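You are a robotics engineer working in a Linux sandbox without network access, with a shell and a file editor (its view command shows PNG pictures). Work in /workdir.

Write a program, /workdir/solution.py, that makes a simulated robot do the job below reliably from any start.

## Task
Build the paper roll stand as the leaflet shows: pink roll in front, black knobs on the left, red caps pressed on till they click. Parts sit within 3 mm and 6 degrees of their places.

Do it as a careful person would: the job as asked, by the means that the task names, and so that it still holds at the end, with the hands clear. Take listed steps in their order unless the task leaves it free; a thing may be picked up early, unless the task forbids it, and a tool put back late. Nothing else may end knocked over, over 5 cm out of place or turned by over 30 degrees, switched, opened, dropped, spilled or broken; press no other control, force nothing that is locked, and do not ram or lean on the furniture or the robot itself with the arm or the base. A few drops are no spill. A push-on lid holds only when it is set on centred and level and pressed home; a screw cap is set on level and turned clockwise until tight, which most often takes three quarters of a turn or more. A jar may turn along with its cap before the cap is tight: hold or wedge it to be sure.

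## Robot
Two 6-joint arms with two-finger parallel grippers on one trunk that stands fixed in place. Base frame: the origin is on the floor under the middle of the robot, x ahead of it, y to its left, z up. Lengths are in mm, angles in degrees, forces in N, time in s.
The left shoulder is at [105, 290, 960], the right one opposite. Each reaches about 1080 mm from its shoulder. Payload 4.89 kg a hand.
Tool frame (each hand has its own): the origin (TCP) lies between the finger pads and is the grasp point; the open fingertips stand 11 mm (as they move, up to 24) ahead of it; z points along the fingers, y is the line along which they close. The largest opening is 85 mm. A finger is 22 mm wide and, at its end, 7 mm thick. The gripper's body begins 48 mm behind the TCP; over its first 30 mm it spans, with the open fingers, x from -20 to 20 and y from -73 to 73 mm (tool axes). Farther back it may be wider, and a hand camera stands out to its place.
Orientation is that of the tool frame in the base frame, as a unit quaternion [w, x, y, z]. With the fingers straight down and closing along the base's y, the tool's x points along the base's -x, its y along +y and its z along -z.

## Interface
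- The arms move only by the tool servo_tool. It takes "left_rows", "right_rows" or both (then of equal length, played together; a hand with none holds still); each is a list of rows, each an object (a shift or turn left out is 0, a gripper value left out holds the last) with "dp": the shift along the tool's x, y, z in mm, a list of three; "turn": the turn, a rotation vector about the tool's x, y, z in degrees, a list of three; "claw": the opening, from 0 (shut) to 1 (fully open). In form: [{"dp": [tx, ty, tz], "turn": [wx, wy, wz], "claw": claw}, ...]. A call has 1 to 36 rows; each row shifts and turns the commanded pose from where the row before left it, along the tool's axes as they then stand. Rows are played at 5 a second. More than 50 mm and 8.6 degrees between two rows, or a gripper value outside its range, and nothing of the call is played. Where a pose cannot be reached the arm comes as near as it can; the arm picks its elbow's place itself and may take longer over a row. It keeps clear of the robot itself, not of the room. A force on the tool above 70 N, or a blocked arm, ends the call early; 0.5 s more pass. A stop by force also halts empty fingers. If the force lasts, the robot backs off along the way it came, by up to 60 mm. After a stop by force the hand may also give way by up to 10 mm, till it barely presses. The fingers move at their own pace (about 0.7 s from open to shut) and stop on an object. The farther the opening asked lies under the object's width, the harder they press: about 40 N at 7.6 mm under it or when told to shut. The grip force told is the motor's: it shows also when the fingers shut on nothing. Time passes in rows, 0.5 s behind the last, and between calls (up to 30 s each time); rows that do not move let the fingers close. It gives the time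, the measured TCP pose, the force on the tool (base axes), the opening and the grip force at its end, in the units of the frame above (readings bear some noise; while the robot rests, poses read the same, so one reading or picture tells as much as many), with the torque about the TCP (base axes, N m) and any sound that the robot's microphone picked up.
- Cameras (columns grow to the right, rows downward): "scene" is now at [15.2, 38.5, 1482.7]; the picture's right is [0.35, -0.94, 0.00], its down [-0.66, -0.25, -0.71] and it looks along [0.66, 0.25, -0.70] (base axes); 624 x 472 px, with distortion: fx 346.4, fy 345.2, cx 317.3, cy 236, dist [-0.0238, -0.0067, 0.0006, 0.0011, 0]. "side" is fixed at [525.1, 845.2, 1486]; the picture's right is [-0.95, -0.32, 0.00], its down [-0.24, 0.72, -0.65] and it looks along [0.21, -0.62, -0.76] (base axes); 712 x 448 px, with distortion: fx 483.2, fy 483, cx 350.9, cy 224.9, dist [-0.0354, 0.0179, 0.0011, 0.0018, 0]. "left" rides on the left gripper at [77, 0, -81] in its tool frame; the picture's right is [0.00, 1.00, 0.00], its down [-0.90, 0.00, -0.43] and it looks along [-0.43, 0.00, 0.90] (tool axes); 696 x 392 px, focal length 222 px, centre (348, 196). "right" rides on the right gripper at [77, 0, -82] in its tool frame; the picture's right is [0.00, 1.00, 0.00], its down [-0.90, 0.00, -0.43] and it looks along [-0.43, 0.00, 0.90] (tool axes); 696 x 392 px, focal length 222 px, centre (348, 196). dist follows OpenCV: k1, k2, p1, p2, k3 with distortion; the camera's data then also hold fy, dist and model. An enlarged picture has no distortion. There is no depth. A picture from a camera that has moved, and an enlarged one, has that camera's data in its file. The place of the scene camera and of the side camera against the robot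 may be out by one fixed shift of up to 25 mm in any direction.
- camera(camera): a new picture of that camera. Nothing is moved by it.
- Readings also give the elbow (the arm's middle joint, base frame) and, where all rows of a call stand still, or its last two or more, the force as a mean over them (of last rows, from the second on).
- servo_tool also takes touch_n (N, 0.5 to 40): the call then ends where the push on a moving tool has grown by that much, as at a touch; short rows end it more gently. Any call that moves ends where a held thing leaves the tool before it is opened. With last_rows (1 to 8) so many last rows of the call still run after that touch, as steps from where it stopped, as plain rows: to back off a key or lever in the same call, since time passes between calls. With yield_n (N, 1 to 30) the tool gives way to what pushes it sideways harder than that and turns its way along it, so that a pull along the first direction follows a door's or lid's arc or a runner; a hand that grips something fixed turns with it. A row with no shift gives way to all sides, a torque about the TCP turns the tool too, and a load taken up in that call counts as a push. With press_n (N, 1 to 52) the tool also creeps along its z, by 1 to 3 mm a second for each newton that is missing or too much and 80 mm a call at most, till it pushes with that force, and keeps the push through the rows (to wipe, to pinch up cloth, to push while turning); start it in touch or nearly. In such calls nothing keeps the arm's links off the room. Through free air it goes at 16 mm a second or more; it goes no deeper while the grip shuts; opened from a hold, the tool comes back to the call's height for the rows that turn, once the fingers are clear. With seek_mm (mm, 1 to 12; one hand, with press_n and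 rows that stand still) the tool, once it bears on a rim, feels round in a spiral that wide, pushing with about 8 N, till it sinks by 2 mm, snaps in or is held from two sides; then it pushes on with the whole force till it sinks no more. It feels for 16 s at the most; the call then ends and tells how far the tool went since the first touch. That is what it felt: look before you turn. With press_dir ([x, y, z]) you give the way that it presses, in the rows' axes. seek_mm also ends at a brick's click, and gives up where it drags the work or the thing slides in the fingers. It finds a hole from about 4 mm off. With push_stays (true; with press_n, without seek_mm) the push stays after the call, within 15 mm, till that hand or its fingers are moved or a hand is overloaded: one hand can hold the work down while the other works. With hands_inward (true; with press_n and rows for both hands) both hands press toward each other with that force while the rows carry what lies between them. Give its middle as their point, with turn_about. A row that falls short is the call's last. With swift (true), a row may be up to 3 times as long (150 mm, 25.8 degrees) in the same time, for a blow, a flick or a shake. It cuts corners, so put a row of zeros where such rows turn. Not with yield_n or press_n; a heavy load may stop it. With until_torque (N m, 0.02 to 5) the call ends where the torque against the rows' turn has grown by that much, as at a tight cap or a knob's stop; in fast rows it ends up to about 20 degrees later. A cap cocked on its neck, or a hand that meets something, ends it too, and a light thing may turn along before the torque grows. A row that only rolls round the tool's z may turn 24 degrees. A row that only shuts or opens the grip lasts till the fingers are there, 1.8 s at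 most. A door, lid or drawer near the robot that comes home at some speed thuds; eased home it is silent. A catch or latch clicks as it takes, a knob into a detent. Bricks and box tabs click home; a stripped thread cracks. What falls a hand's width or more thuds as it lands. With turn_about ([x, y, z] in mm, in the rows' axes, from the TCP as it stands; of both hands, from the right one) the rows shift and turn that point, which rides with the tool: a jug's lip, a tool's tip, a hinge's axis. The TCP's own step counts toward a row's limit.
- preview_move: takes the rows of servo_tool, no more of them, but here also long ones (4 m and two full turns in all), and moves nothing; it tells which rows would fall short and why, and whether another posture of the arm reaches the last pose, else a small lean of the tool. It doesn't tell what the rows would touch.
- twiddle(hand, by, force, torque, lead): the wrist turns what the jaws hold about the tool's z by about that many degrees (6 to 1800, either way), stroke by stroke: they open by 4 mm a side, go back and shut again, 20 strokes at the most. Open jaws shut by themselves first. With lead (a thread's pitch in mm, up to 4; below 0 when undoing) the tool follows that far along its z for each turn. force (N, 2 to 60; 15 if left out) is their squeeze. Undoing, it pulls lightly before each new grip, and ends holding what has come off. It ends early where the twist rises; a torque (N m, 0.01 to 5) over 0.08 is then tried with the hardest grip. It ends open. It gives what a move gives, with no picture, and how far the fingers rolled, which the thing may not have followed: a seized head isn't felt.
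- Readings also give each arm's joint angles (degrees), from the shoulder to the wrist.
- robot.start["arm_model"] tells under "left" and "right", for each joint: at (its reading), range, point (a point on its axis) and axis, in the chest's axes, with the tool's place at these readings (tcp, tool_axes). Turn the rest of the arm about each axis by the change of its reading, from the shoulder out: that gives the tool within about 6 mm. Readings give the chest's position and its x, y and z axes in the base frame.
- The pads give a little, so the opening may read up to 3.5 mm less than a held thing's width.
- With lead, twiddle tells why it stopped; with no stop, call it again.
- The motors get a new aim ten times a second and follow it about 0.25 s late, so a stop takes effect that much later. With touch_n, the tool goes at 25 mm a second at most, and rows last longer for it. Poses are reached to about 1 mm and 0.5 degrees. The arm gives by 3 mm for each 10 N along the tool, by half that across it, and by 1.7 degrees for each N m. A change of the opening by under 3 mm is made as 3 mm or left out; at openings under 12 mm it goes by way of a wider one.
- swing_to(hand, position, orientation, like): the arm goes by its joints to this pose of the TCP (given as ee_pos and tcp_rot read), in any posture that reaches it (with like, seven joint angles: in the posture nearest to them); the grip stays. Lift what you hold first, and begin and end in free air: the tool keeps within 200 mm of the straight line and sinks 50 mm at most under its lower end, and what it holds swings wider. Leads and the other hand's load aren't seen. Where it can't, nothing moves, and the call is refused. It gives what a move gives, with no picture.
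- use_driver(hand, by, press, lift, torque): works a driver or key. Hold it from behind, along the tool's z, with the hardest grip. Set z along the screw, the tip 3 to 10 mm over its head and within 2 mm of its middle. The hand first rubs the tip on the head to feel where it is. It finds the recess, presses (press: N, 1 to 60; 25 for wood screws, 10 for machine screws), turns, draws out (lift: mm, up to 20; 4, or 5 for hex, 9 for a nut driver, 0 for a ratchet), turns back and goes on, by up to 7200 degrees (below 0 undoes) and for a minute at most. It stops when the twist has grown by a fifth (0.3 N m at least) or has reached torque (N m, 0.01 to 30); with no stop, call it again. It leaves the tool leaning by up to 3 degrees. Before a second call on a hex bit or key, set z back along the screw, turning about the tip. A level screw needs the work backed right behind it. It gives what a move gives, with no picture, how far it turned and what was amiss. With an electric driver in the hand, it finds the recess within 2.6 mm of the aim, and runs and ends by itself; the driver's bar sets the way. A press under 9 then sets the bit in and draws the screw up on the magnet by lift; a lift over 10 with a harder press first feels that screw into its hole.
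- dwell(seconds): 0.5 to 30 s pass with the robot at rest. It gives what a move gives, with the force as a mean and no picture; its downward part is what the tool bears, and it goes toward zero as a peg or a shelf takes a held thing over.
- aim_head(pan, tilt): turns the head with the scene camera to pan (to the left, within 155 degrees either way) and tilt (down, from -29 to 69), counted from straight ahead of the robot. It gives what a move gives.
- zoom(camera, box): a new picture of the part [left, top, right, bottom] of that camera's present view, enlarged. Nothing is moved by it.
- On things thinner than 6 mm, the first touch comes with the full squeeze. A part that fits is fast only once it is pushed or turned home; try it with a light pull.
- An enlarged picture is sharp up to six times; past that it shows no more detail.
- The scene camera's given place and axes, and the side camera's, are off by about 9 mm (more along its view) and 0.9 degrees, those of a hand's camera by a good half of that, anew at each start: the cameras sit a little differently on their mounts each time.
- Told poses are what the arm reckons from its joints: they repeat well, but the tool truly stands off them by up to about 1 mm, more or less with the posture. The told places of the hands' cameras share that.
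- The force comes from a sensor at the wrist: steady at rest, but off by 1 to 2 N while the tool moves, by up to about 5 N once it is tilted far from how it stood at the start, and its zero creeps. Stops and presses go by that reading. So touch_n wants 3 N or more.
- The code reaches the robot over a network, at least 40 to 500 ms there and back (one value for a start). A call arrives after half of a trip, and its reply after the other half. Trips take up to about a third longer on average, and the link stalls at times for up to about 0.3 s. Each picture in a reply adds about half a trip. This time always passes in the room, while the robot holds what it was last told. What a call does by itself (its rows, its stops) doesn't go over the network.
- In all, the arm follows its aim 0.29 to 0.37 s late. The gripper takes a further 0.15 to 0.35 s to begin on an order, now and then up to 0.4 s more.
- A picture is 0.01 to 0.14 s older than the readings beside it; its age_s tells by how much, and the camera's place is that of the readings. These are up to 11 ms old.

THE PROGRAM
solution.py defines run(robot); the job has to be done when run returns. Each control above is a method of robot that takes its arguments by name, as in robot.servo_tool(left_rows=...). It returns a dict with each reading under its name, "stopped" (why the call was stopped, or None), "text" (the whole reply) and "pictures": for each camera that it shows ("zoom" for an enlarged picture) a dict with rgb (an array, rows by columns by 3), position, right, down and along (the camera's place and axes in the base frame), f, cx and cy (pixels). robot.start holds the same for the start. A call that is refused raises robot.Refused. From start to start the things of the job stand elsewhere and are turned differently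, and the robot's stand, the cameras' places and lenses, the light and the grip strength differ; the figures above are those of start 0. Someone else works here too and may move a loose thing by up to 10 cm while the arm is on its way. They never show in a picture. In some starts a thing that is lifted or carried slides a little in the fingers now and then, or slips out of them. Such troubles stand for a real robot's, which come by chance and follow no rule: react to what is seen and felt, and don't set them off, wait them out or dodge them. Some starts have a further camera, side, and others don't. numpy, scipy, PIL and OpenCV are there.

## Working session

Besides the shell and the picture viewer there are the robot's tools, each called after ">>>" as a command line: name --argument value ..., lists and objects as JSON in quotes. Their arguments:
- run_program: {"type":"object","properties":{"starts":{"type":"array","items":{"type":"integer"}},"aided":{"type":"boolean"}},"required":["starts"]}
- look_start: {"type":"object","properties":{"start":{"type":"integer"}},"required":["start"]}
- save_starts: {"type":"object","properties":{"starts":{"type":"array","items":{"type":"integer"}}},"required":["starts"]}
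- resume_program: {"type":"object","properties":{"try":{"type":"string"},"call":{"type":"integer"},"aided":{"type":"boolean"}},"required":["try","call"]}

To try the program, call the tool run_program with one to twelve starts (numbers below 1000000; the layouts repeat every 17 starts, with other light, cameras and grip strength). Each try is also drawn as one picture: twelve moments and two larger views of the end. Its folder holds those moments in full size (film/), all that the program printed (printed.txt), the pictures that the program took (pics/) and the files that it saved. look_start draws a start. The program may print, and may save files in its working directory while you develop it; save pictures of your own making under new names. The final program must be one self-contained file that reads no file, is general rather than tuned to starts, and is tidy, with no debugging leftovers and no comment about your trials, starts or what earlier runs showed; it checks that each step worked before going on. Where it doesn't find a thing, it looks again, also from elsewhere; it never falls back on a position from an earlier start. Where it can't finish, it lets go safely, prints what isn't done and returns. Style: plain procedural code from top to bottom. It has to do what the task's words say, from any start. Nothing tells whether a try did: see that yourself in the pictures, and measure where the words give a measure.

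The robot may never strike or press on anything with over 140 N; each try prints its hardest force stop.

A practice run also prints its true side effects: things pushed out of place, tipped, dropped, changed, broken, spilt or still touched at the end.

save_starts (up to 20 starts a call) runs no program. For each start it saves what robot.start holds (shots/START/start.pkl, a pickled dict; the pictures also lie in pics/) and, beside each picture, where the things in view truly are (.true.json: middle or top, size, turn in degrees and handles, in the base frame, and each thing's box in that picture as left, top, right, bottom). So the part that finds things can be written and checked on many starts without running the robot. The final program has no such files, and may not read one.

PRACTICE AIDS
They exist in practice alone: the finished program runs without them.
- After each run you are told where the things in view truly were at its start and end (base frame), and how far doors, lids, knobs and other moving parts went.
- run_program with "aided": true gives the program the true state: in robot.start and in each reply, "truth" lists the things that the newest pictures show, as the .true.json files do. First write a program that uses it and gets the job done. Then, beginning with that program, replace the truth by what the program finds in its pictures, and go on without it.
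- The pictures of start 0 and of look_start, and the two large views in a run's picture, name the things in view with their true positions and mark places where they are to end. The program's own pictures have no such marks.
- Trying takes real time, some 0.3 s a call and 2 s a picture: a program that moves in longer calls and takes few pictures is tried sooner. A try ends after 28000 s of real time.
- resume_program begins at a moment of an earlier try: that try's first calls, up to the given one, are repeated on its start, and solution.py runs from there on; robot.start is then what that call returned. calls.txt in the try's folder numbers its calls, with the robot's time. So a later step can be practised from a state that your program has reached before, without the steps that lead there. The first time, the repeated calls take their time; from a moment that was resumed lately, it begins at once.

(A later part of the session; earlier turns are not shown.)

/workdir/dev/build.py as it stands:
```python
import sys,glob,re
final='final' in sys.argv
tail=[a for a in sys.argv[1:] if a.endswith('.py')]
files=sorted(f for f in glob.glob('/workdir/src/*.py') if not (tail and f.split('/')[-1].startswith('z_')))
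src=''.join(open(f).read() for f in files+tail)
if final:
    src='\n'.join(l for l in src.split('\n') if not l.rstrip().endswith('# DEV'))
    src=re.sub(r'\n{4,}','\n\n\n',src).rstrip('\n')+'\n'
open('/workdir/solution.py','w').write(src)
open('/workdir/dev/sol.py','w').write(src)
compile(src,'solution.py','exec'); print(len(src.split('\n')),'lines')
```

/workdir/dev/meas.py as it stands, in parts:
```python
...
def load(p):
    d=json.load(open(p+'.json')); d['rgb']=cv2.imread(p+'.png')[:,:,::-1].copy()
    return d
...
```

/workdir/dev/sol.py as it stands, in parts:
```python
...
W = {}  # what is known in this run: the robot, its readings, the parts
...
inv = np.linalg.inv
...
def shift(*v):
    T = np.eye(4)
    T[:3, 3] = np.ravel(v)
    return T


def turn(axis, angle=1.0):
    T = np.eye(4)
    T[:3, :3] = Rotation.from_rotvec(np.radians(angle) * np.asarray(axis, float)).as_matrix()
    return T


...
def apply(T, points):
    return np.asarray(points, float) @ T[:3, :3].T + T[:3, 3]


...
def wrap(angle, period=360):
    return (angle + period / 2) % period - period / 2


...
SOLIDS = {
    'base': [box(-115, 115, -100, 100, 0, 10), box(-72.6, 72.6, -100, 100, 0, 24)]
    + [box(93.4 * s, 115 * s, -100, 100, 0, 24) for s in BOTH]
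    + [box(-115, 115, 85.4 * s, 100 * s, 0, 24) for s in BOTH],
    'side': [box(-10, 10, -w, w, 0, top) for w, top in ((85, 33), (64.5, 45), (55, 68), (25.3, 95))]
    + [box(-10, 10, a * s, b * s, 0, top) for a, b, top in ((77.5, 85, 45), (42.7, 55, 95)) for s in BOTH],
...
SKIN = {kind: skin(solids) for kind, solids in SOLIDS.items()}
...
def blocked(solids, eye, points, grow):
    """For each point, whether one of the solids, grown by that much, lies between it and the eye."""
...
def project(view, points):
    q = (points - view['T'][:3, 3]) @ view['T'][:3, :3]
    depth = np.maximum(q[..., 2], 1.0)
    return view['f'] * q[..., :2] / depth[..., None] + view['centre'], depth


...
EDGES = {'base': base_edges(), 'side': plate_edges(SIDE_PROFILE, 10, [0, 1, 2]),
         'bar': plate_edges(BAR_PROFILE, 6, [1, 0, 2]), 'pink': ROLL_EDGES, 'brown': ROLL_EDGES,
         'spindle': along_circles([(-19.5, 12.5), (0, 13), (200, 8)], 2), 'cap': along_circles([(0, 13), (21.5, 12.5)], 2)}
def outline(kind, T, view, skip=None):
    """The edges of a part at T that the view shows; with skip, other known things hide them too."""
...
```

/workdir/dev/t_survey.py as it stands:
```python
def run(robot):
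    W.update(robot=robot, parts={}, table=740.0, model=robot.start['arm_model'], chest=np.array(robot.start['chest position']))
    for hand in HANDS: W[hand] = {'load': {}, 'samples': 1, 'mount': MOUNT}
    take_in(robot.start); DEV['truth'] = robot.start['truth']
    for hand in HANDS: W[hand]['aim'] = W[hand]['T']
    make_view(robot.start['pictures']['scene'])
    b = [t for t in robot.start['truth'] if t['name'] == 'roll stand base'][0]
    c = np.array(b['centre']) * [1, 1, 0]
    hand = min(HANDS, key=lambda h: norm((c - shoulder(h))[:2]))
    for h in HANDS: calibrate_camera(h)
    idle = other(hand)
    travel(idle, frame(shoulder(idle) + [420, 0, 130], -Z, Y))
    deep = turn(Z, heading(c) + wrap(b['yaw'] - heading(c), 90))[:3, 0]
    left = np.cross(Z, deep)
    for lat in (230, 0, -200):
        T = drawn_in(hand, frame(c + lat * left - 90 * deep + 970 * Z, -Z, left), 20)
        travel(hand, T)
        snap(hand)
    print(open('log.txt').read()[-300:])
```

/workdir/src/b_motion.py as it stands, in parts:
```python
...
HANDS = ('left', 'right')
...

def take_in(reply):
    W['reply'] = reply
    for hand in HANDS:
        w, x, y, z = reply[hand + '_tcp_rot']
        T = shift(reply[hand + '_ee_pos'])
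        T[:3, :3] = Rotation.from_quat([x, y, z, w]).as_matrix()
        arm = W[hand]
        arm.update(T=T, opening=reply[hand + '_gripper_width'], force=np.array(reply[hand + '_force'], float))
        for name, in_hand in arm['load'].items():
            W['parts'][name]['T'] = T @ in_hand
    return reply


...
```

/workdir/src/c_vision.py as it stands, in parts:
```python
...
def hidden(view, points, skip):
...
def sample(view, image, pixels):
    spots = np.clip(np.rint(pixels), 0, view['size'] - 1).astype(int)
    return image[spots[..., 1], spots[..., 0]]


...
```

>>> run_program --starts '[17,26]' --aided true

```text
start 17: the program crashed; ended at 0 s after 1 calls; force stops 0; side effects: none; picture: runs/006_start17/film.png
truly, at the start (base frame, mm): roll stand base middle [820.0, 215.0, 752.0], turned -91.0 degrees; slotted side middle [798.0, 38.0, 787.0], turned -98.0 degrees; notched bar middle [661.0, 184.0, 751.0], turned -91.0 degrees; slotted side middle [732.0, -10.0, 787.0], turned -90.0 degrees; notched bar middle [692.0, 220.0, 751.0], turned -90.0 degrees; pink bag paper roll middle [880.0, 499.0, 775.0], turned -114.0 degrees; spindle middle [652.0, 503.0, 762.0], turned 9.0 degrees; brown bag paper roll middle [849.0, 431.0, 775.0], turned -114.0 degrees; spindle middle [699.0, 511.0, 762.0], turned -170.0 degrees; spindle cap middle [680.0, -65.0, 751.0], turned -75.0 degrees; spindle cap middle [860.0, -48.0, 751.0], turned 64.0 degrees; spindle rest middle [675.0, 507.0, 751.0], turned 10.0 degrees; blue sleeve middle [667.0, -245.0, 774.0], turned -90.0 degrees; pink sleeve middle [755.0, -245.0, 774.0], turned -90.0 degrees; plain tube middle [667.0, -330.0, 787.0], turned -90.0 degrees
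truly, at the end (base frame, mm): roll stand base middle [820.0, 215.0, 752.0], turned -91.0 degrees; slotted side middle [798.0, 38.0, 787.0], turned -98.0 degrees; notched bar middle [661.0, 184.0, 751.0], turned -91.0 degrees; slotted side middle [732.0, -10.0, 787.0], turned -90.0 degrees; notched bar middle [692.0, 220.0, 751.0], turned -90.0 degrees; pink bag paper roll middle [880.0, 499.0, 775.0], turned -114.0 degrees; spindle middle [652.0, 503.0, 762.0], turned 9.0 degrees; brown bag paper roll middle [849.0, 431.0, 775.0], turned -114.0 degrees; spindle middle [699.0, 511.0, 762.0], turned -170.0 degrees; spindle cap middle [680.0, -65.0, 751.0], turned -75.0 degrees; spindle cap middle [860.0, -48.0, 751.0], turned 64.0 degrees; spindle rest middle [675.0, 507.0, 751.0], turned 10.0 degrees; blue sleeve middle [667.0, -245.0, 774.0], turned -90.0 degrees; pink sleeve middle [755.0, -245.0, 774.0], turned -90.0 degrees; plain tube middle [667.0, -330.0, 787.0], turned -90.0 degrees
Traceback (most recent call last):
  File "solution.py", line 666, in run
    for h in HANDS: calibrate_camera(h)
                    ~~~~~~~~~~~~~~~~^^^
  File "solution.py", line 615, in calibrate_camera
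    view = make_view(call('zoom', camera=hand, box=[174, 196, 522, 392])['pictures']['zoom'], hand)
                     ~~~~^^^^^^^^^^^^^^^^^^^^^^^^^^^^^^^^^^^^^^^^^^^^^^^
  File "solution.py", line 287, in call
    reply = take_in(getattr(W['robot'], control)(**arguments))
  File "solution.py", line 275, in take_in
    w, x, y, z = reply[hand + '_tcp_rot']
                 ~~~~~^^^^^^^^^^^^^^^^^^^
KeyError: 'left_tcp_rot'

start 26: the program crashed; ended at 1 s after 1 calls; force stops 0; side effects: none; picture: runs/006_start26/film.png
truly, at the start (base frame, mm): roll stand base middle [699.0, -476.0, 752.0], turned -134.0 degrees; slotted side middle [555.0, -552.0, 787.0], turned -138.0 degrees; notched bar middle [648.0, -252.0, 751.0], turned -127.0 degrees; slotted side middle [548.0, -645.0, 787.0], turned -152.0 degrees; notched bar middle [626.0, -353.0, 751.0], turned -141.0 degrees; pink bag paper roll middle [935.0, -337.0, 775.0], turned -123.0 degrees; spindle middle [848.0, -153.0, 762.0], turned -38.0 degrees; brown bag paper roll middle [894.0, -400.0, 775.0], turned -123.0 degrees; spindle middle [886.0, -183.0, 762.0], turned 143.0 degrees; spindle cap middle [367.0, -630.0, 751.0], turned 12.0 degrees; spindle cap middle [483.0, -713.0, 751.0], turned -29.0 degrees; blue sleeve middle [263.0, -680.0, 774.0], turned -135.0 degrees; pink sleeve middle [325.0, -742.0, 774.0], turned -135.0 degrees; plain tube middle [203.0, -740.0, 787.0], turned -135.0 degrees; green sleeve middle [387.0, -805.0, 774.0], turned -135.0 degrees; plain tube middle [265.0, -803.0, 787.0], turned -135.0 degrees
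truly, at the end (base frame, mm): roll stand base middle [699.0, -476.0, 752.0], turned -134.0 degrees; slotted side middle [555.0, -552.0, 787.0], turned -138.0 degrees; notched bar middle [648.0, -252.0, 751.0], turned -127.0 degrees; slotted side middle [548.0, -645.0, 787.0], turned -152.0 degrees; notched bar middle [626.0, -353.0, 751.0], turned -141.0 degrees; pink bag paper roll middle [935.0, -337.0, 775.0], turned -123.0 degrees; spindle middle [848.0, -153.0, 762.0], turned -38.0 degrees; brown bag paper roll middle [894.0, -400.0, 775.0], turned -123.0 degrees; spindle middle [886.0, -183.0, 762.0], turned 143.0 degrees; spindle cap middle [367.0, -630.0, 751.0], turned 12.0 degrees; spindle cap middle [483.0, -713.0, 751.0], turned -29.0 degrees; blue sleeve middle [263.0, -680.0, 774.0], turned -135.0 degrees; pink sleeve middle [325.0, -742.0, 774.0], turned -135.0 degrees; plain tube middle [203.0, -740.0, 787.0], turned -135.0 degrees; green sleeve middle [387.0, -805.0, 774.0], turned -135.0 degrees; plain tube middle [265.0, -803.0, 787.0], turned -135.0 degrees
Traceback (most recent call last):
  File "solution.py", line 666, in run
    for h in HANDS: calibrate_camera(h)
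                    ~~~~~~~~~~~~~~~~^^^
  File "solution.py", line 615, in calibrate_camera
    view = make_view(call('zoom', camera=hand, box=[174, 196, 522, 392])['pictures']['zoom'], hand)
                     ~~~~^^^^^^^^^^^^^^^^^^^^^^^^^^^^^^^^^^^^^^^^^^^^^^^
  File "solution.py", line 287, in call
    reply = take_in(getattr(W['robot'], control)(**arguments))
  File "solution.py", line 275, in take_in
    w, x, y, z = reply[hand + '_tcp_rot']
                 ~~~~~^^^^^^^^^^^^^^^^^^^
KeyError: 'left_tcp_rot'
```

```bash
cd /workdir; python - <<'E'
s=open('src/b_motion.py').read()
s=s.replace("""def take_in(reply):
    W['reply'] = reply
    for hand in HANDS:
""","""def take_in(reply):
    if 'left_ee_pos' not in reply:
        return reply
    W['reply'] = reply
    for hand in HANDS:
""")
open('src/b_motion.py','w').write(s)
E
python dev/build.py dev/t_survey.py
```

```text
678 lines
```

>>> run_program --starts '[26]' --aided true

```text
start 26: the program ran to its end; ended at 19 s after 9 calls; force stops 0; side effects: none; picture: runs/007_start26/film.png
truly, at the start (base frame, mm): roll stand base middle [699.0, -476.0, 752.0], turned -134.0 degrees; slotted side middle [555.0, -552.0, 787.0], turned -138.0 degrees; notched bar middle [648.0, -252.0, 751.0], turned -127.0 degrees; slotted side middle [548.0, -645.0, 787.0], turned -152.0 degrees; notched bar middle [626.0, -353.0, 751.0], turned -141.0 degrees; pink bag paper roll middle [935.0, -337.0, 775.0], turned -123.0 degrees; spindle middle [848.0, -153.0, 762.0], turned -38.0 degrees; brown bag paper roll middle [894.0, -400.0, 775.0], turned -123.0 degrees; spindle middle [886.0, -183.0, 762.0], turned 143.0 degrees; spindle cap middle [367.0, -630.0, 751.0], turned 12.0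 degrees; spindle cap middle [483.0, -713.0, 751.0], turned -29.0 degrees; blue sleeve middle [263.0, -680.0, 774.0], turned -135.0 degrees; pink sleeve middle [325.0, -742.0, 774.0], turned -135.0 degrees; plain tube middle [203.0, -740.0, 787.0], turned -135.0 degrees; green sleeve middle [387.0, -805.0, 774.0], turned -135.0 degrees; plain tube middle [265.0, -803.0, 787.0], turned -135.0 degrees
truly, at the end (base frame, mm): roll stand base middle [699.0, -476.0, 752.0], turned -134.0 degrees; slotted side middle [555.0, -552.0, 787.0], turned -138.0 degrees; notched bar middle [648.0, -252.0, 751.0], turned -127.0 degrees; slotted side middle [548.0, -645.0, 787.0], turned -152.0 degrees; notched bar middle [626.0, -353.0, 751.0], turned -141.0 degrees; pink bag paper roll middle [935.0, -337.0, 775.0], turned -123.0 degrees; spindle middle [848.0, -153.0, 762.0], turned -38.0 degrees; brown bag paper roll middle [894.0, -400.0, 775.0], turned -123.0 degrees; spindle middle [886.0, -183.0, 762.0], turned 143.0 degrees; spindle cap middle [367.0, -630.0, 751.0], turned 12.0 degrees; spindle cap middle [483.0, -713.0, 751.0], turned -29.0 degrees; pink sleeve middle [325.0, -742.0, 774.0], turned -135.0 degrees; blue sleeve middle [263.0, -680.0, 774.0], turned -135.0 degrees; green sleeve middle [387.0, -805.0, 774.0], turned -135.0 degrees; plain tube middle [265.0, -803.0, 787.0], turned -135.0 degrees; plain tube middle [203.0, -740.0, 787.0], turned -135.0 degrees
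[0|1] camera left [ 2.42 -1.65  6.42] [ 0.21 -0.46  0.37] 0.98
[0|2] camera right [ 0.55  3.96 -3.2 ] [-0.15 -0.17  0.57] 0.99
```

```bash
cd /workdir; cat > dev/vt.py <<'E'
import pickle,sys,glob,numpy as np,cv2
sys.path.insert(0,'/workdir/dev')
import sol
from sol import *
def loadv(run):
    L=[]
    d=run if '/' in run else glob.glob(f'/workdir/runs/{run}*')[0]
    with open(d+'/views.pkl','rb') as f:
        while True:
            try: v=pickle.load(f)
            except EOFError: break
            L.append(v)
    return L
def opened(v):
    if 'rgb' not in v:
        v['rgb']=cv2.imdecode(v['png'],1); v['image']=cv2.GaussianBlur(v['rgb'].astype(np.float32),(0,0),0.8)
    return v
def draw(v,items=(),s=1.0,gamma=0.8,label=None):
    v=opened(v)
    im=cv2.resize((255*(v['rgb']/255)**gamma).astype(np.uint8),None,fx=s,fy=s,interpolation=cv2.INTER_CUBIC if s>1 else cv2.INTER_AREA)
    for it in items:
        kind,T=it[:2]; col=it[2] if len(it)>2 else (0,255,0)
        P,D=outline(kind,T,v)
        for u in project(v,P)[0]: cv2.circle(im,tuple(np.round(((u+.5)*s-.5)*8).astype(int)),5,col,-1,cv2.LINE_AA,3)
    cv2.putText(im,str(v.get('id','') if label is None else label),(4,16),0,.55,(255,0,0),2)
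    return im
def mont(ims,cols,path='/workdir/pics/a.png'):
    h=max(i.shape[0] for i in ims);w=max(i.shape[1] for i in ims)
    out=np.zeros((h*((len(ims)+cols-1)//cols),w*cols,3),np.uint8)
    for k,i in enumerate(ims): out[k//cols*h:k//cols*h+i.shape[0],k%cols*w:k%cols*w+i.shape[1]]=i
    cv2.imwrite(path,out[:,:,::-1])
def truthT(t,table=740):
    c=np.array(t['centre']);n=t['name'];y=t['yaw']
    foot=shift(c[0],c[1],table)
    if n=='roll stand base': return 'base',foot@turn(Z,y)
    if n=='slotted side': return 'side',foot@turn(Z,y)
    if n=='notched bar': return 'bar',foot@turn(Z,y)
    if n.endswith('paper roll'): return n.split()[0],shift(c)@turn(Z,y+90)
    if n=='spindle cap': return 'cap',foot@turn(Y,-90)
    if n=='spindle':
        return 'spindle',shift(c)@turn(Z,wrap(y,180)-90)@shift(-91,0,0)
    if n=='spindle rest': return 'rest',foot@turn(Z,y+90)
    if n=='roll cradle': return 'cradle',foot@turn(Z,y+90)
    return None,None
E
python - <<'E'
import sys; sys.path.insert(0,'/workdir/dev')
from vt import *
V=loadv('007')
ims=[]
for v in [V[1]]+V[3:]:
    it=[truthT(t) for t in v['truth']]
    ims.append(draw(v,[i for i in it if i[0] in EDGES],1.2))
mont(ims,2)
for t in V[-1]['truth']+V[-2]['truth']+V[-3]['truth']:
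    if any(k in t['name'] for k in('rest','cradle','leaf')): print({k:v for k,v in t.items() if k!='box'})
E
```

```text
{'name': 'roll cradle', 'centre': [914.0, -369.0, 750.0], 'size': [143.0, 100.0, 20.0], 'yaw': -123.0, 'tilt': 0, 'foot_top_z': [740.0, 760.0]}
{'name': 'spindle rest', 'centre': [867.0, -168.0, 751.0], 'size': [80.0, 120.0, 22.0], 'yaw': -37.0, 'tilt': 0, 'foot_top_z': [740.0, 762.0]}
{'name': 'paper roll stand leaflet', 'centre': [846.0, -758.0, 873.0], 'size': [420.0, 193.0, 265.0], 'yaw': -135.0, 'tilt': 0, 'foot_top_z': [740.0, 1005.0]}
{'name': 'spindle rest', 'centre': [867.0, -168.0, 751.0], 'size': [80.0, 120.0, 22.0], 'yaw': -37.0, 'tilt': 0, 'foot_top_z': [740.0, 762.0]}
{'name': 'roll cradle', 'centre': [914.0, -369.0, 750.0], 'size': [143.0, 100.0, 20.0], 'yaw': -123.0, 'tilt': 0, 'foot_top_z': [740.0, 760.0]}
```

View /workdir/pics/a.png

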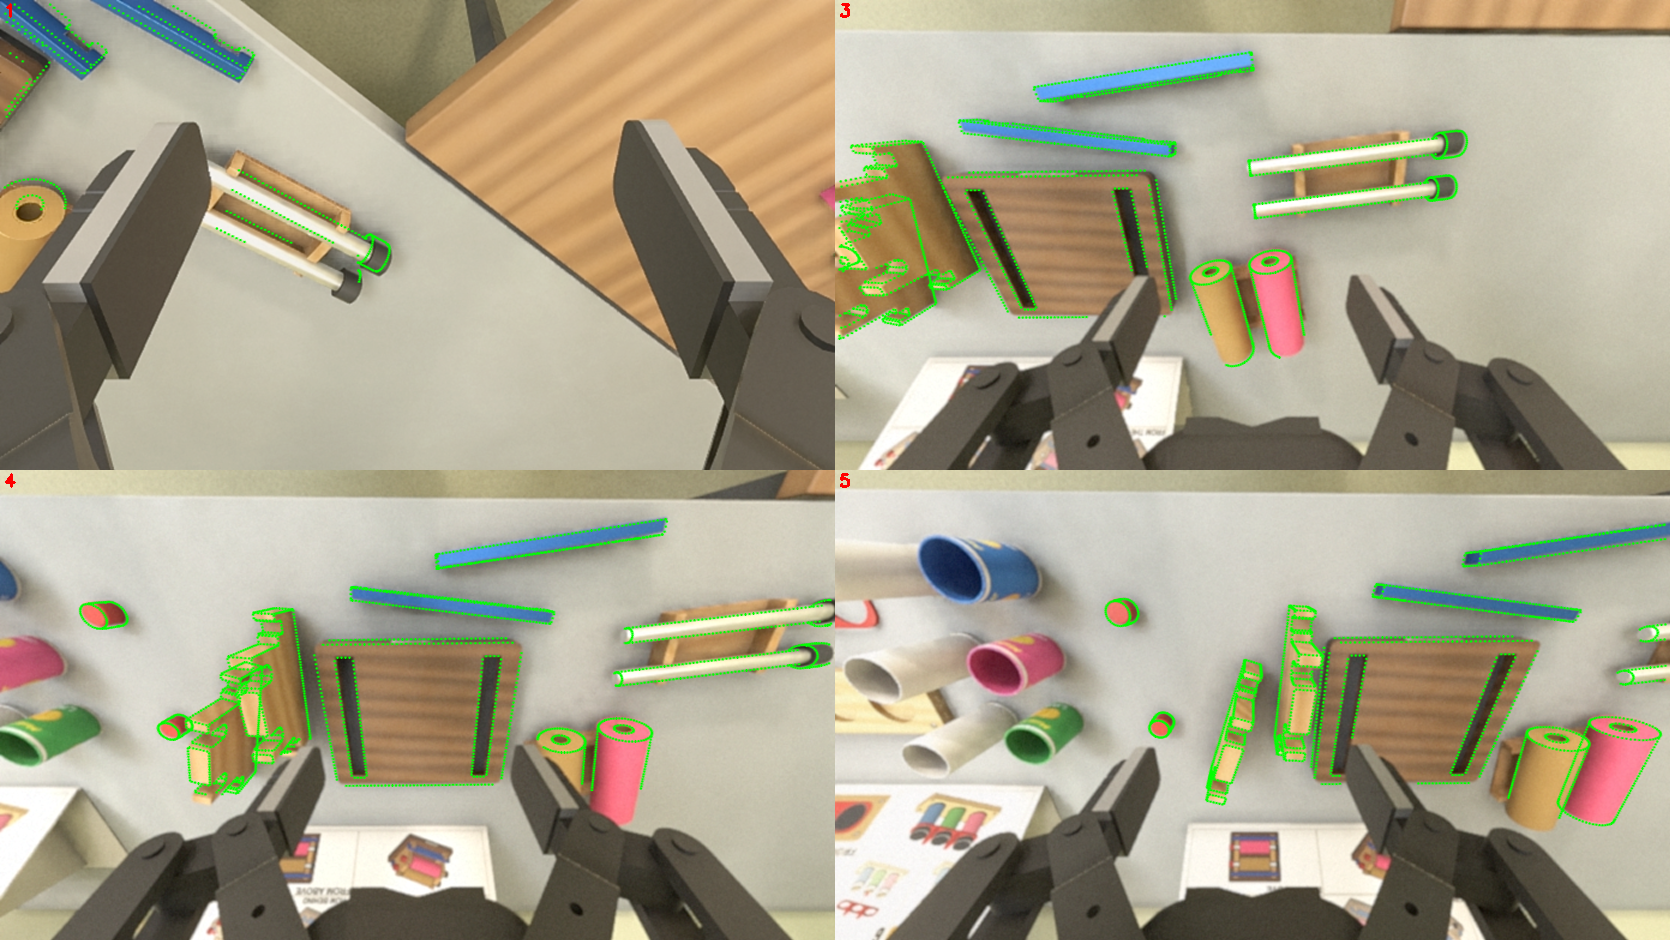

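>>> run_program --starts '[18,19,21,25,28,31]' --aided true

```text
start 18: the program ran to its end; ended at 15 s after 9 calls; force stops 0; side effects: none; picture: runs/008_start18/film.png
truly, at the start (base frame, mm): roll stand base middle [821.0, 226.0, 752.0], turned -91.0 degrees; slotted side middle [716.0, 40.0, 787.0], turned -98.0 degrees; notched bar middle [650.0, 198.0, 751.0], turned -87.0 degrees; slotted side middle [732.0, -10.0, 787.0], turned -90.0 degrees; notched bar middle [692.0, 220.0, 751.0], turned -90.0 degrees; pink bag paper roll middle [858.0, 483.0, 775.0], turned -105.0 degrees; spindle middle [660.0, 500.0, 762.0], turned 4.0 degrees; brown bag paper roll middle [839.0, 411.0, 775.0], turned -105.0 degrees; spindle middle [708.0, 504.0, 762.0], turned -175.0 degrees; spindle cap middle [734.0, -107.0, 751.0], turned 2.0 degrees; spindle cap middle [857.0, 56.0, 751.0], turned 162.0 degrees; blue sleeve middle [667.0, -245.0, 774.0], turned -90.0 degrees; pink sleeve middle [755.0, -245.0, 774.0], turned -90.0 degrees; plain tube middle [667.0, -330.0, 787.0], turned -90.0 degrees; spindle rest middle [684.0, 502.0, 751.0], turned 4.0 degrees; green sleeve middle [843.0, -245.0, 774.0], turned -90.0 degrees
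truly, at the end (base frame, mm): roll stand base middle [821.0, 226.0, 752.0], turned -91.0 degrees; slotted side middle [716.0, 40.0, 787.0], turned -98.0 degrees; notched bar middle [650.0, 198.0, 751.0], turned -87.0 degrees; slotted side middle [732.0, -10.0, 787.0], turned -90.0 degrees; notched bar middle [692.0, 220.0, 751.0], turned -90.0 degrees; pink bag paper roll middle [858.0, 483.0, 775.0], turned -105.0 degrees; spindle middle [660.0, 500.0, 762.0], turned 4.0 degrees; brown bag paper roll middle [839.0, 411.0, 775.0], turned -105.0 degrees; spindle middle [708.0, 504.0, 762.0], turned -175.0 degrees; spindle cap middle [734.0, -107.0, 751.0], turned 2.0 degrees; spindle cap middle [857.0, 56.0, 751.0], turned 162.0 degrees; pink sleeve middle [755.0, -245.0, 774.0], turned -90.0 degrees; blue sleeve middle [667.0, -245.0, 774.0], turned -90.0 degrees; green sleeve middle [843.0, -245.0, 774.0], turned -90.0 degrees; plain tube middle [667.0, -330.0, 787.0], turned -90.0 degrees; plain tube middle [755.0, -330.0, 787.0], turned -90.0 degrees
[0|1] camera left [-1.18 -2.02  2.21] [0.27 0.02 0.23] 0.99
[0|2] camera right [ 0.2  -3.6  -8.55] [-0.3  -0.18 -0.  ] 0.96

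start 19: the program ran to its end; ended at 13 s after 9 calls; force stops 0; side effects: none; picture: runs/008_start19/film.png
truly, at the start (base frame, mm): roll stand base middle [911.0, 187.0, 752.0], turned 0.0 degrees; slotted side middle [832.0, 25.0, 787.0], turned -90.0 degrees; notched bar middle [681.0, 123.0, 751.0], turned -92.0 degrees; slotted side middle [782.0, -10.0, 787.0], turned -90.0 degrees; notched bar middle [735.0, 189.0, 751.0], turned -97.0 degrees; pink bag paper roll middle [902.0, 508.0, 775.0], turned -97.0 degrees; spindle middle [735.0, 453.0, 762.0], turned -1.0 degrees; brown bag paper roll middle [893.0, 434.0, 775.0], turned -97.0 degrees; spindle middle [783.0, 452.0, 762.0], turned 180.0 degrees; spindle cap middle [712.0, -85.0, 751.0], turned 149.0 degrees; spindle cap middle [872.0, -76.0, 751.0], turned 67.0 degrees; spindle rest middle [759.0, 452.0, 751.0], turned -1.0 degrees; blue sleeve middle [717.0, -245.0, 774.0], turned -90.0 degrees; pink sleeve middle [805.0, -245.0, 774.0], turned -90.0 degrees; plain tube middle [717.0, -330.0, 787.0], turned -90.0 degrees; roll cradle middle [897.0, 471.0, 750.0], turned -97.0 degrees
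truly, at the end (base frame, mm): roll stand base middle [911.0, 187.0, 752.0], turned 0.0 degrees; slotted side middle [832.0, 25.0, 787.0], turned -90.0 degrees; notched bar middle [681.0, 123.0, 751.0], turned -92.0 degrees; slotted side middle [782.0, -10.0, 787.0], turned -90.0 degrees; notched bar middle [735.0, 189.0, 751.0], turned -97.0 degrees; pink bag paper roll middle [902.0, 508.0, 775.0], turned -97.0 degrees; spindle middle [735.0, 453.0, 762.0], turned -1.0 degrees; brown bag paper roll middle [893.0, 434.0, 775.0], turned -97.0 degrees; spindle middle [783.0, 452.0, 762.0], turned 180.0 degrees; spindle cap middle [712.0, -85.0, 751.0], turned 149.0 degrees; spindle cap middle [872.0, -76.0, 751.0], turned 67.0 degrees; pink sleeve middle [805.0, -245.0, 774.0], turned -90.0 degrees; green sleeve middle [893.0, -245.0, 774.0], turned -90.0 degrees; blue sleeve middle [717.0, -245.0, 774.0], turned -90.0 degrees; plain tube middle [805.0, -330.0, 787.0], turned -90.0 degrees; plain tube middle [893.0, -330.0, 787.0], turned -90.0 degrees
[0|1] camera left [-1.98 -2.96 10.7 ] [ 0.19 -0.2   0.04] 1.0
[0|2] camera right [2.5  0.48 1.73] [0.09 0.38 0.19] 0.96

start 21: the program ran to its end; ended at 12 s after 9 calls; force stops 0; side effects: none; picture: runs/008_start21/film.png
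truly, at the start (base frame, mm): roll stand base middle [908.0, 228.0, 752.0], turned -85.0 degrees; slotted side middle [881.0, 68.0, 787.0], turned -96.0 degrees; notched bar middle [702.0, 143.0, 751.0], turned -96.0 degrees; slotted side middle [859.0, -7.0, 787.0], turned -84.0 degrees; notched bar middle [761.0, 180.0, 751.0], turned -96.0 degrees; pink bag paper roll middle [955.0, 487.0, 775.0], turned -86.0 degrees; spindle middle [713.0, 489.0, 762.0], turned 8.0 degrees; brown bag paper roll middle [960.0, 412.0, 775.0], turned -86.0 degrees; spindle middle [760.0, 496.0, 762.0], turned -171.0 degrees; spindle cap middle [692.0, -76.0, 751.0], turned -90.0 degrees; spindle cap middle [866.0, -107.0, 751.0], turned -57.0 degrees; tube carrier middle [747.0, -520.0, 754.0], turned -90.0 degrees; spindle rest middle [736.0, 493.0, 751.0], turned 8.0 degrees; ballast weight middle [805.0, -705.0, 765.0], turned -90.0 degrees; plain tube middle [717.0, -330.0, 787.0], turned -90.0 degrees; plain tube middle [805.0, -330.0, 787.0], turned -90.0 degrees
truly, at the end (base frame, mm): roll stand base middle [908.0, 228.0, 752.0], turned -85.0 degrees; slotted side middle [881.0, 68.0, 787.0], turned -96.0 degrees; notched bar middle [702.0, 143.0, 751.0], turned -96.0 degrees; slotted side middle [859.0, -7.0, 787.0], turned -84.0 degrees; notched bar middle [761.0, 180.0, 751.0], turned -96.0 degrees; pink bag paper roll middle [955.0, 487.0, 775.0], turned -86.0 degrees; spindle middle [713.0, 489.0, 762.0], turned 8.0 degrees; brown bag paper roll middle [960.0, 412.0, 775.0], turned -86.0 degrees; spindle middle [760.0, 496.0, 762.0], turned -171.0 degrees; spindle cap middle [692.0, -76.0, 751.0], turned -90.0 degrees; spindle cap middle [866.0, -107.0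, 751.0], turned -57.0 degrees; pink sleeve middle [805.0, -245.0, 774.0], turned -90.0 degrees; green sleeve middle [893.0, -245.0, 774.0], turned -90.0 degrees; blue sleeve middle [717.0, -245.0, 774.0], turned -90.0 degrees; paper roll stand leaflet middle [1182.0, 151.0, 873.0], turned -95.0 degrees; plain tube middle [805.0, -330.0, 787.0], turned -90.0 degrees
[0|1] camera left [-0.58  2.17  3.41] [0.77 0.22 0.65] 0.99
[0|2] camera right [-1.27  4.   -0.46] [ 0.31 -0.11 -0.44] 0.98

start 25: the program ran to its end; ended at 15 s after 9 calls; force stops 0; side effects: none; picture: runs/008_start25/film.png
truly, at the start (base frame, mm): roll stand base middle [824.0, 207.0, 752.0], turned -85.0 degrees; slotted side middle [744.0, 38.0, 787.0], turned -96.0 degrees; notched bar middle [636.0, 196.0, 751.0], turned -92.0 degrees; slotted side middle [722.0, -12.0, 787.0], turned -89.0 degrees; notched bar middle [679.0, 231.0, 751.0], turned -87.0 degrees; pink bag paper roll middle [866.0, 483.0, 775.0], turned -120.0 degrees; spindle middle [644.0, 473.0, 762.0], turned -5.0 degrees; brown bag paper roll middle [828.0, 418.0, 775.0], turned -120.0 degrees; spindle middle [692.0, 469.0, 762.0], turned 176.0 degrees; spindle cap middle [677.0, -106.0, 751.0], turned 84.0 degrees; spindle cap middle [885.0, -19.0, 751.0], turned -10.0 degrees; spindle rest middle [668.0, 471.0, 751.0], turned -4.0 degrees; blue sleeve middle [667.0, -245.0, 774.0], turned -90.0 degrees; pink sleeve middle [755.0, -245.0, 774.0], turned -90.0 degrees; plain tube middle [667.0, -330.0, 787.0], turned -90.0 degrees; plain tube middle [755.0, -330.0, 787.0], turned -90.0 degrees
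truly, at the end (base frame, mm): roll stand base middle [824.0, 207.0, 752.0], turned -85.0 degrees; slotted side middle [744.0, 38.0, 787.0], turned -96.0 degrees; notched bar middle [636.0, 196.0, 751.0], turned -92.0 degrees; slotted side middle [722.0, -12.0, 787.0], turned -89.0 degrees; notched bar middle [679.0, 231.0, 751.0], turned -87.0 degrees; pink bag paper roll middle [866.0, 483.0, 775.0], turned -120.0 degrees; spindle middle [644.0, 473.0, 762.0], turned -5.0 degrees; brown bag paper roll middle [828.0, 418.0, 775.0], turned -120.0 degrees; spindle middle [692.0, 469.0, 762.0], turned 176.0 degrees; spindle cap middle [677.0, -106.0, 751.0], turned 84.0 degrees; spindle cap middle [885.0, -19.0, 751.0], turned -10.0 degrees; pink sleeve middle [755.0, -245.0, 774.0], turned -90.0 degrees; blue sleeve middle [667.0, -245.0, 774.0], turned -90.0 degrees; green sleeve middle [843.0, -245.0, 774.0], turned -90.0 degrees; plain tube middle [667.0, -330.0, 787.0], turned -90.0 degrees; plain tube middle [755.0, -330.0, 787.0], turned -90.0 degrees
[0|1] camera left [-5.31  0.41  4.95] [ 0.33 -0.04 -0.03] 0.98
[0|2] camera right [-0.71 -1.93 -1.76] [0.22 0.04 0.2 ] 0.98

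start 28: the program ran to its end; ended at 17 s after 9 calls; force stops 0; side effects: none; picture: runs/008_start28/film.png
truly, at the start (base frame, mm): roll stand base middle [763.0, -521.0, 752.0], turned -45.0 degrees; slotted side middle [590.0, -590.0, 787.0], turned -148.0 degrees; notched bar middle [544.0, -431.0, 751.0], turned -127.0 degrees; slotted side middle [511.0, -595.0, 787.0], turned -135.0 degrees; notched bar middle [652.0, -415.0, 751.0], turned -142.0 degrees; pink bag paper roll middle [968.0, -376.0, 775.0], turned -142.0 degrees; spindle middle [806.0, -206.0, 762.0], turned -53.0 degrees; brown bag paper roll middle [909.0, -422.0, 775.0], turned -142.0 degrees; spindle middle [836.0, -245.0, 762.0], turned 128.0 degrees; spindle cap middle [477.0, -629.0, 751.0], turned -135.0 degrees; spindle cap middle [510.0, -670.0, 751.0], turned 92.0 degrees; blue sleeve middle [298.0, -716.0, 774.0], turned -135.0 degrees; pink sleeve middle [361.0, -778.0, 774.0], turned -135.0 degrees; green sleeve middle [423.0, -840.0, 774.0], turned -135.0 degrees; plain tube middle [238.0, -776.0, 787.0], turned -135.0 degrees; plain tube middle [301.0, -838.0, 787.0], turned -135.0 degrees
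truly, at the end (base frame, mm): roll stand base middle [763.0, -521.0, 752.0], turned -45.0 degrees; slotted side middle [590.0, -590.0, 787.0], turned -148.0 degrees; notched bar middle [544.0, -431.0, 751.0], turned -127.0 degrees; slotted side middle [511.0, -595.0, 787.0], turned -135.0 degrees; notched bar middle [652.0, -415.0, 751.0], turned -142.0 degrees; pink bag paper roll middle [968.0, -376.0, 775.0], turned -142.0 degrees; spindle middle [806.0, -206.0, 762.0], turned -53.0 degrees; brown bag paper roll middle [909.0, -422.0, 775.0], turned -142.0 degrees; spindle middle [836.0, -245.0, 762.0], turned 128.0 degrees; spindle cap middle [477.0, -629.0, 751.0], turned -135.0 degrees; spindle cap middle [510.0, -670.0, 751.0], turned 92.0 degrees; pink sleeve middle [361.0, -778.0, 774.0], turned -135.0 degrees; green sleeve middle [423.0, -840.0, 774.0], turned -135.0 degrees; blue sleeve middle [298.0, -716.0, 774.0], turned -135.0 degrees; plain tube middle [301.0, -838.0, 787.0], turned -135.0 degrees; plain tube middle [363.0, -900.0, 787.0], turned -135.0 degrees
[0|1] camera left [ 2.06  5.05 -1.44] [ 0.14 -0.11 -0.02] 0.99
[0|2] camera right [  0.55   1.23 -12.61] [-0.03 -0.33  0.67] 0.99

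start 31: the program ran to its end; ended at 16 s after 9 calls; force stops 0; side effects: none; picture: runs/008_start31/film.png
truly, at the start (base frame, mm): roll stand base middle [889.0, 197.0, 752.0], turned -88.0 degrees; slotted side middle [796.0, 35.0, 787.0], turned -90.0 degrees; notched bar middle [697.0, 188.0, 751.0], turned -90.0 degrees; slotted side middle [824.0, -13.0, 787.0], turned -89.0 degrees; notched bar middle [742.0, 173.0, 751.0], turned -94.0 degrees; pink bag paper roll middle [893.0, 490.0, 775.0], turned -63.0 degrees; spindle middle [723.0, 491.0, 762.0], turned -2.0 degrees; brown bag paper roll middle [927.0, 423.0, 775.0], turned -63.0 degrees; spindle middle [771.0, 489.0, 762.0], turned 179.0 degrees; spindle cap middle [700.0, -31.0, 751.0], turned -113.0 degrees; spindle cap middle [885.0, -93.0, 751.0], turned 99.0 degrees; blue sleeve middle [717.0, -245.0, 774.0], turned -90.0 degrees; pink sleeve middle [805.0, -245.0, 774.0], turned -90.0 degrees; spindle rest middle [747.0, 490.0, 751.0], turned -2.0 degrees; plain tube middle [717.0, -330.0, 787.0], turned -90.0 degrees; plain tube middle [805.0, -330.0, 787.0], turned -90.0 degrees
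truly, at the end (base frame, mm): roll stand base middle [889.0, 197.0, 752.0], turned -88.0 degrees; slotted side middle [796.0, 35.0, 787.0], turned -90.0 degrees; notched bar middle [697.0, 188.0, 751.0], turned -90.0 degrees; slotted side middle [824.0, -13.0, 787.0], turned -89.0 degrees; notched bar middle [742.0, 173.0, 751.0], turned -94.0 degrees; pink bag paper roll middle [893.0, 490.0, 775.0], turned -63.0 degrees; spindle middle [723.0, 491.0, 762.0], turned -2.0 degrees; brown bag paper roll middle [927.0, 423.0, 775.0], turned -63.0 degrees; spindle middle [771.0, 489.0, 762.0], turned 179.0 degrees; spindle cap middle [700.0, -31.0, 751.0], turned -113.0 degrees; spindle cap middle [885.0, -93.0, 751.0], turned 99.0 degrees; pink sleeve middle [805.0, -245.0, 774.0], turned -90.0 degrees; green sleeve middle [893.0, -245.0, 774.0], turned -90.0 degrees; blue sleeve middle [717.0, -245.0, 774.0], turned -90.0 degrees; plain tube middle [805.0, -330.0, 787.0], turned -90.0 degrees; plain tube middle [893.0, -330.0, 787.0], turned -90.0 degrees
[0|1] camera left [-2.59  1.46  4.22] [-0.06  0.11  0.  ] 0.98
[0|2] camera right [ 2.12 -2.93 -0.68] [-0.52 -0.19  0.17] 0.97
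```

```bash
cd /workdir; python - <<'E'
import sys; sys.path.insert(0,'/workdir/dev')
from vt import *
runs=sorted(glob.glob('runs/00[78]_*'))
ims=[]
import collections
C=collections.defaultdict(list)
for r in runs:
    V=loadv(r)
    ims.append(draw(V[4],[],0.7,1.0,r[-2:]))
    for v in V[3:]:
        opened(v)
        im=v['image'][:250].reshape(-1,3)[::7]
        g=np.median(im,0)
        sol.W['parts']={}
        for i,t in enumerate(v['truth']):
            k,T=truthT(t)
            if k: sol.W['parts'][i]={'kind':k,'T':T}
        for n,p in sol.W['parts'].items():
            k=p['kind']
            if k not in EDGES: continue
            P=SKIN[k]
            if k=='spindle': P=P[P[:,0]<-3]
            eye=apply(inv(p['T']),v['T'][:3,3])
            P=P[blocked(SOLIDS[k],eye,eye+(P-eye)*1.5,-2.5)]
            P=apply(p['T'],P); P=P[~hidden(v,P,[n])]
            C[k].append(sample(v,v['image'],project(v,P)[0])/g)
    print(r,g,[ (t['centre'],t['yaw']) for v in V for t in v['truth'] if 'leaf' in t['name']][:1])
mont(ims,4)
for k,L in C.items():
    c=np.vstack(L); s=c.sum(1)
    hsv=cv2.cvtColor(c[None].astype(np.float32),cv2.COLOR_RGB2HSV)[0]
    h=wrap(hsv[:,0]-(0 if k!='bar' else 200))+(0 if k!='bar' else 200)
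    q=[1,5,50,95,99]
    print(k,len(c),'H',np.percentile(h,q).round(0),'S',np.percentile(hsv[:,1],q),'V',np.percentile(hsv[:,2],q))
E
```

```text
runs/007_start26 [179.97 168.52 150.02] [([846.0, -758.0, 873.0], -135.0)]
runs/008_start18 [191.91 178.33 149.54] []
runs/008_start19 [181.78 173.12 160.47] [([1177.0, 161.0, 873.0], -98.0)]
runs/008_start21 [160.84 156.4  150.  ] [([1182.0, 151.0, 873.0], -95.0)]
runs/008_start25 [156.26 149.11 131.02] [([1071.0, 356.0, 873.0], -91.0)]
runs/008_start28 [157.1  155.38 148.19] [([966.0, -725.0, 873.0], -136.0)]
runs/008_start31 [177.65 166.56 148.99] [([1194.0, 293.0, 873.0], -84.0)]
base 118852 H [-139.   -4.   27.   30.   33.] S [0.04 0.1  0.43 0.49 0.61] V [0.18 0.28 0.76 0.97 1.02]
side 36976 H [28. 29. 33. 37. 40.] S [0.31 0.38 0.51 0.61 0.67] V [0.42 0.53 0.79 1.31 1.4 ]
bar 17364 H [205. 210. 217. 220. 225.] S [0.34 0.48 0.73 0.76 0.77] V [0.59 0.71 1.3  1.72 1.84]
pink 3630 H [-32. -26. -15.  -6.  27.] S [0.37 0.44 0.59 0.64 0.66] V [0.53 0.71 1.34 1.54 1.56]
spindle 410 H [-161. -126.   63.  121.  160.] S [0.01 0.02 0.07 0.16 0.18] V [0.16 0.22 0.36 0.95 1.15]
brown 3785 H [26. 30. 36. 39. 42.] S [0.41 0.43 0.53 0.62 0.65] V [0.49 0.67 1.12 1.37 1.42]
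cap 510 H [-2. -0.  2.  4.  8.] S [0.47 0.53 0.63 0.71 0.72] V [0.54 0.62 1.26 1.47 1.52]
```

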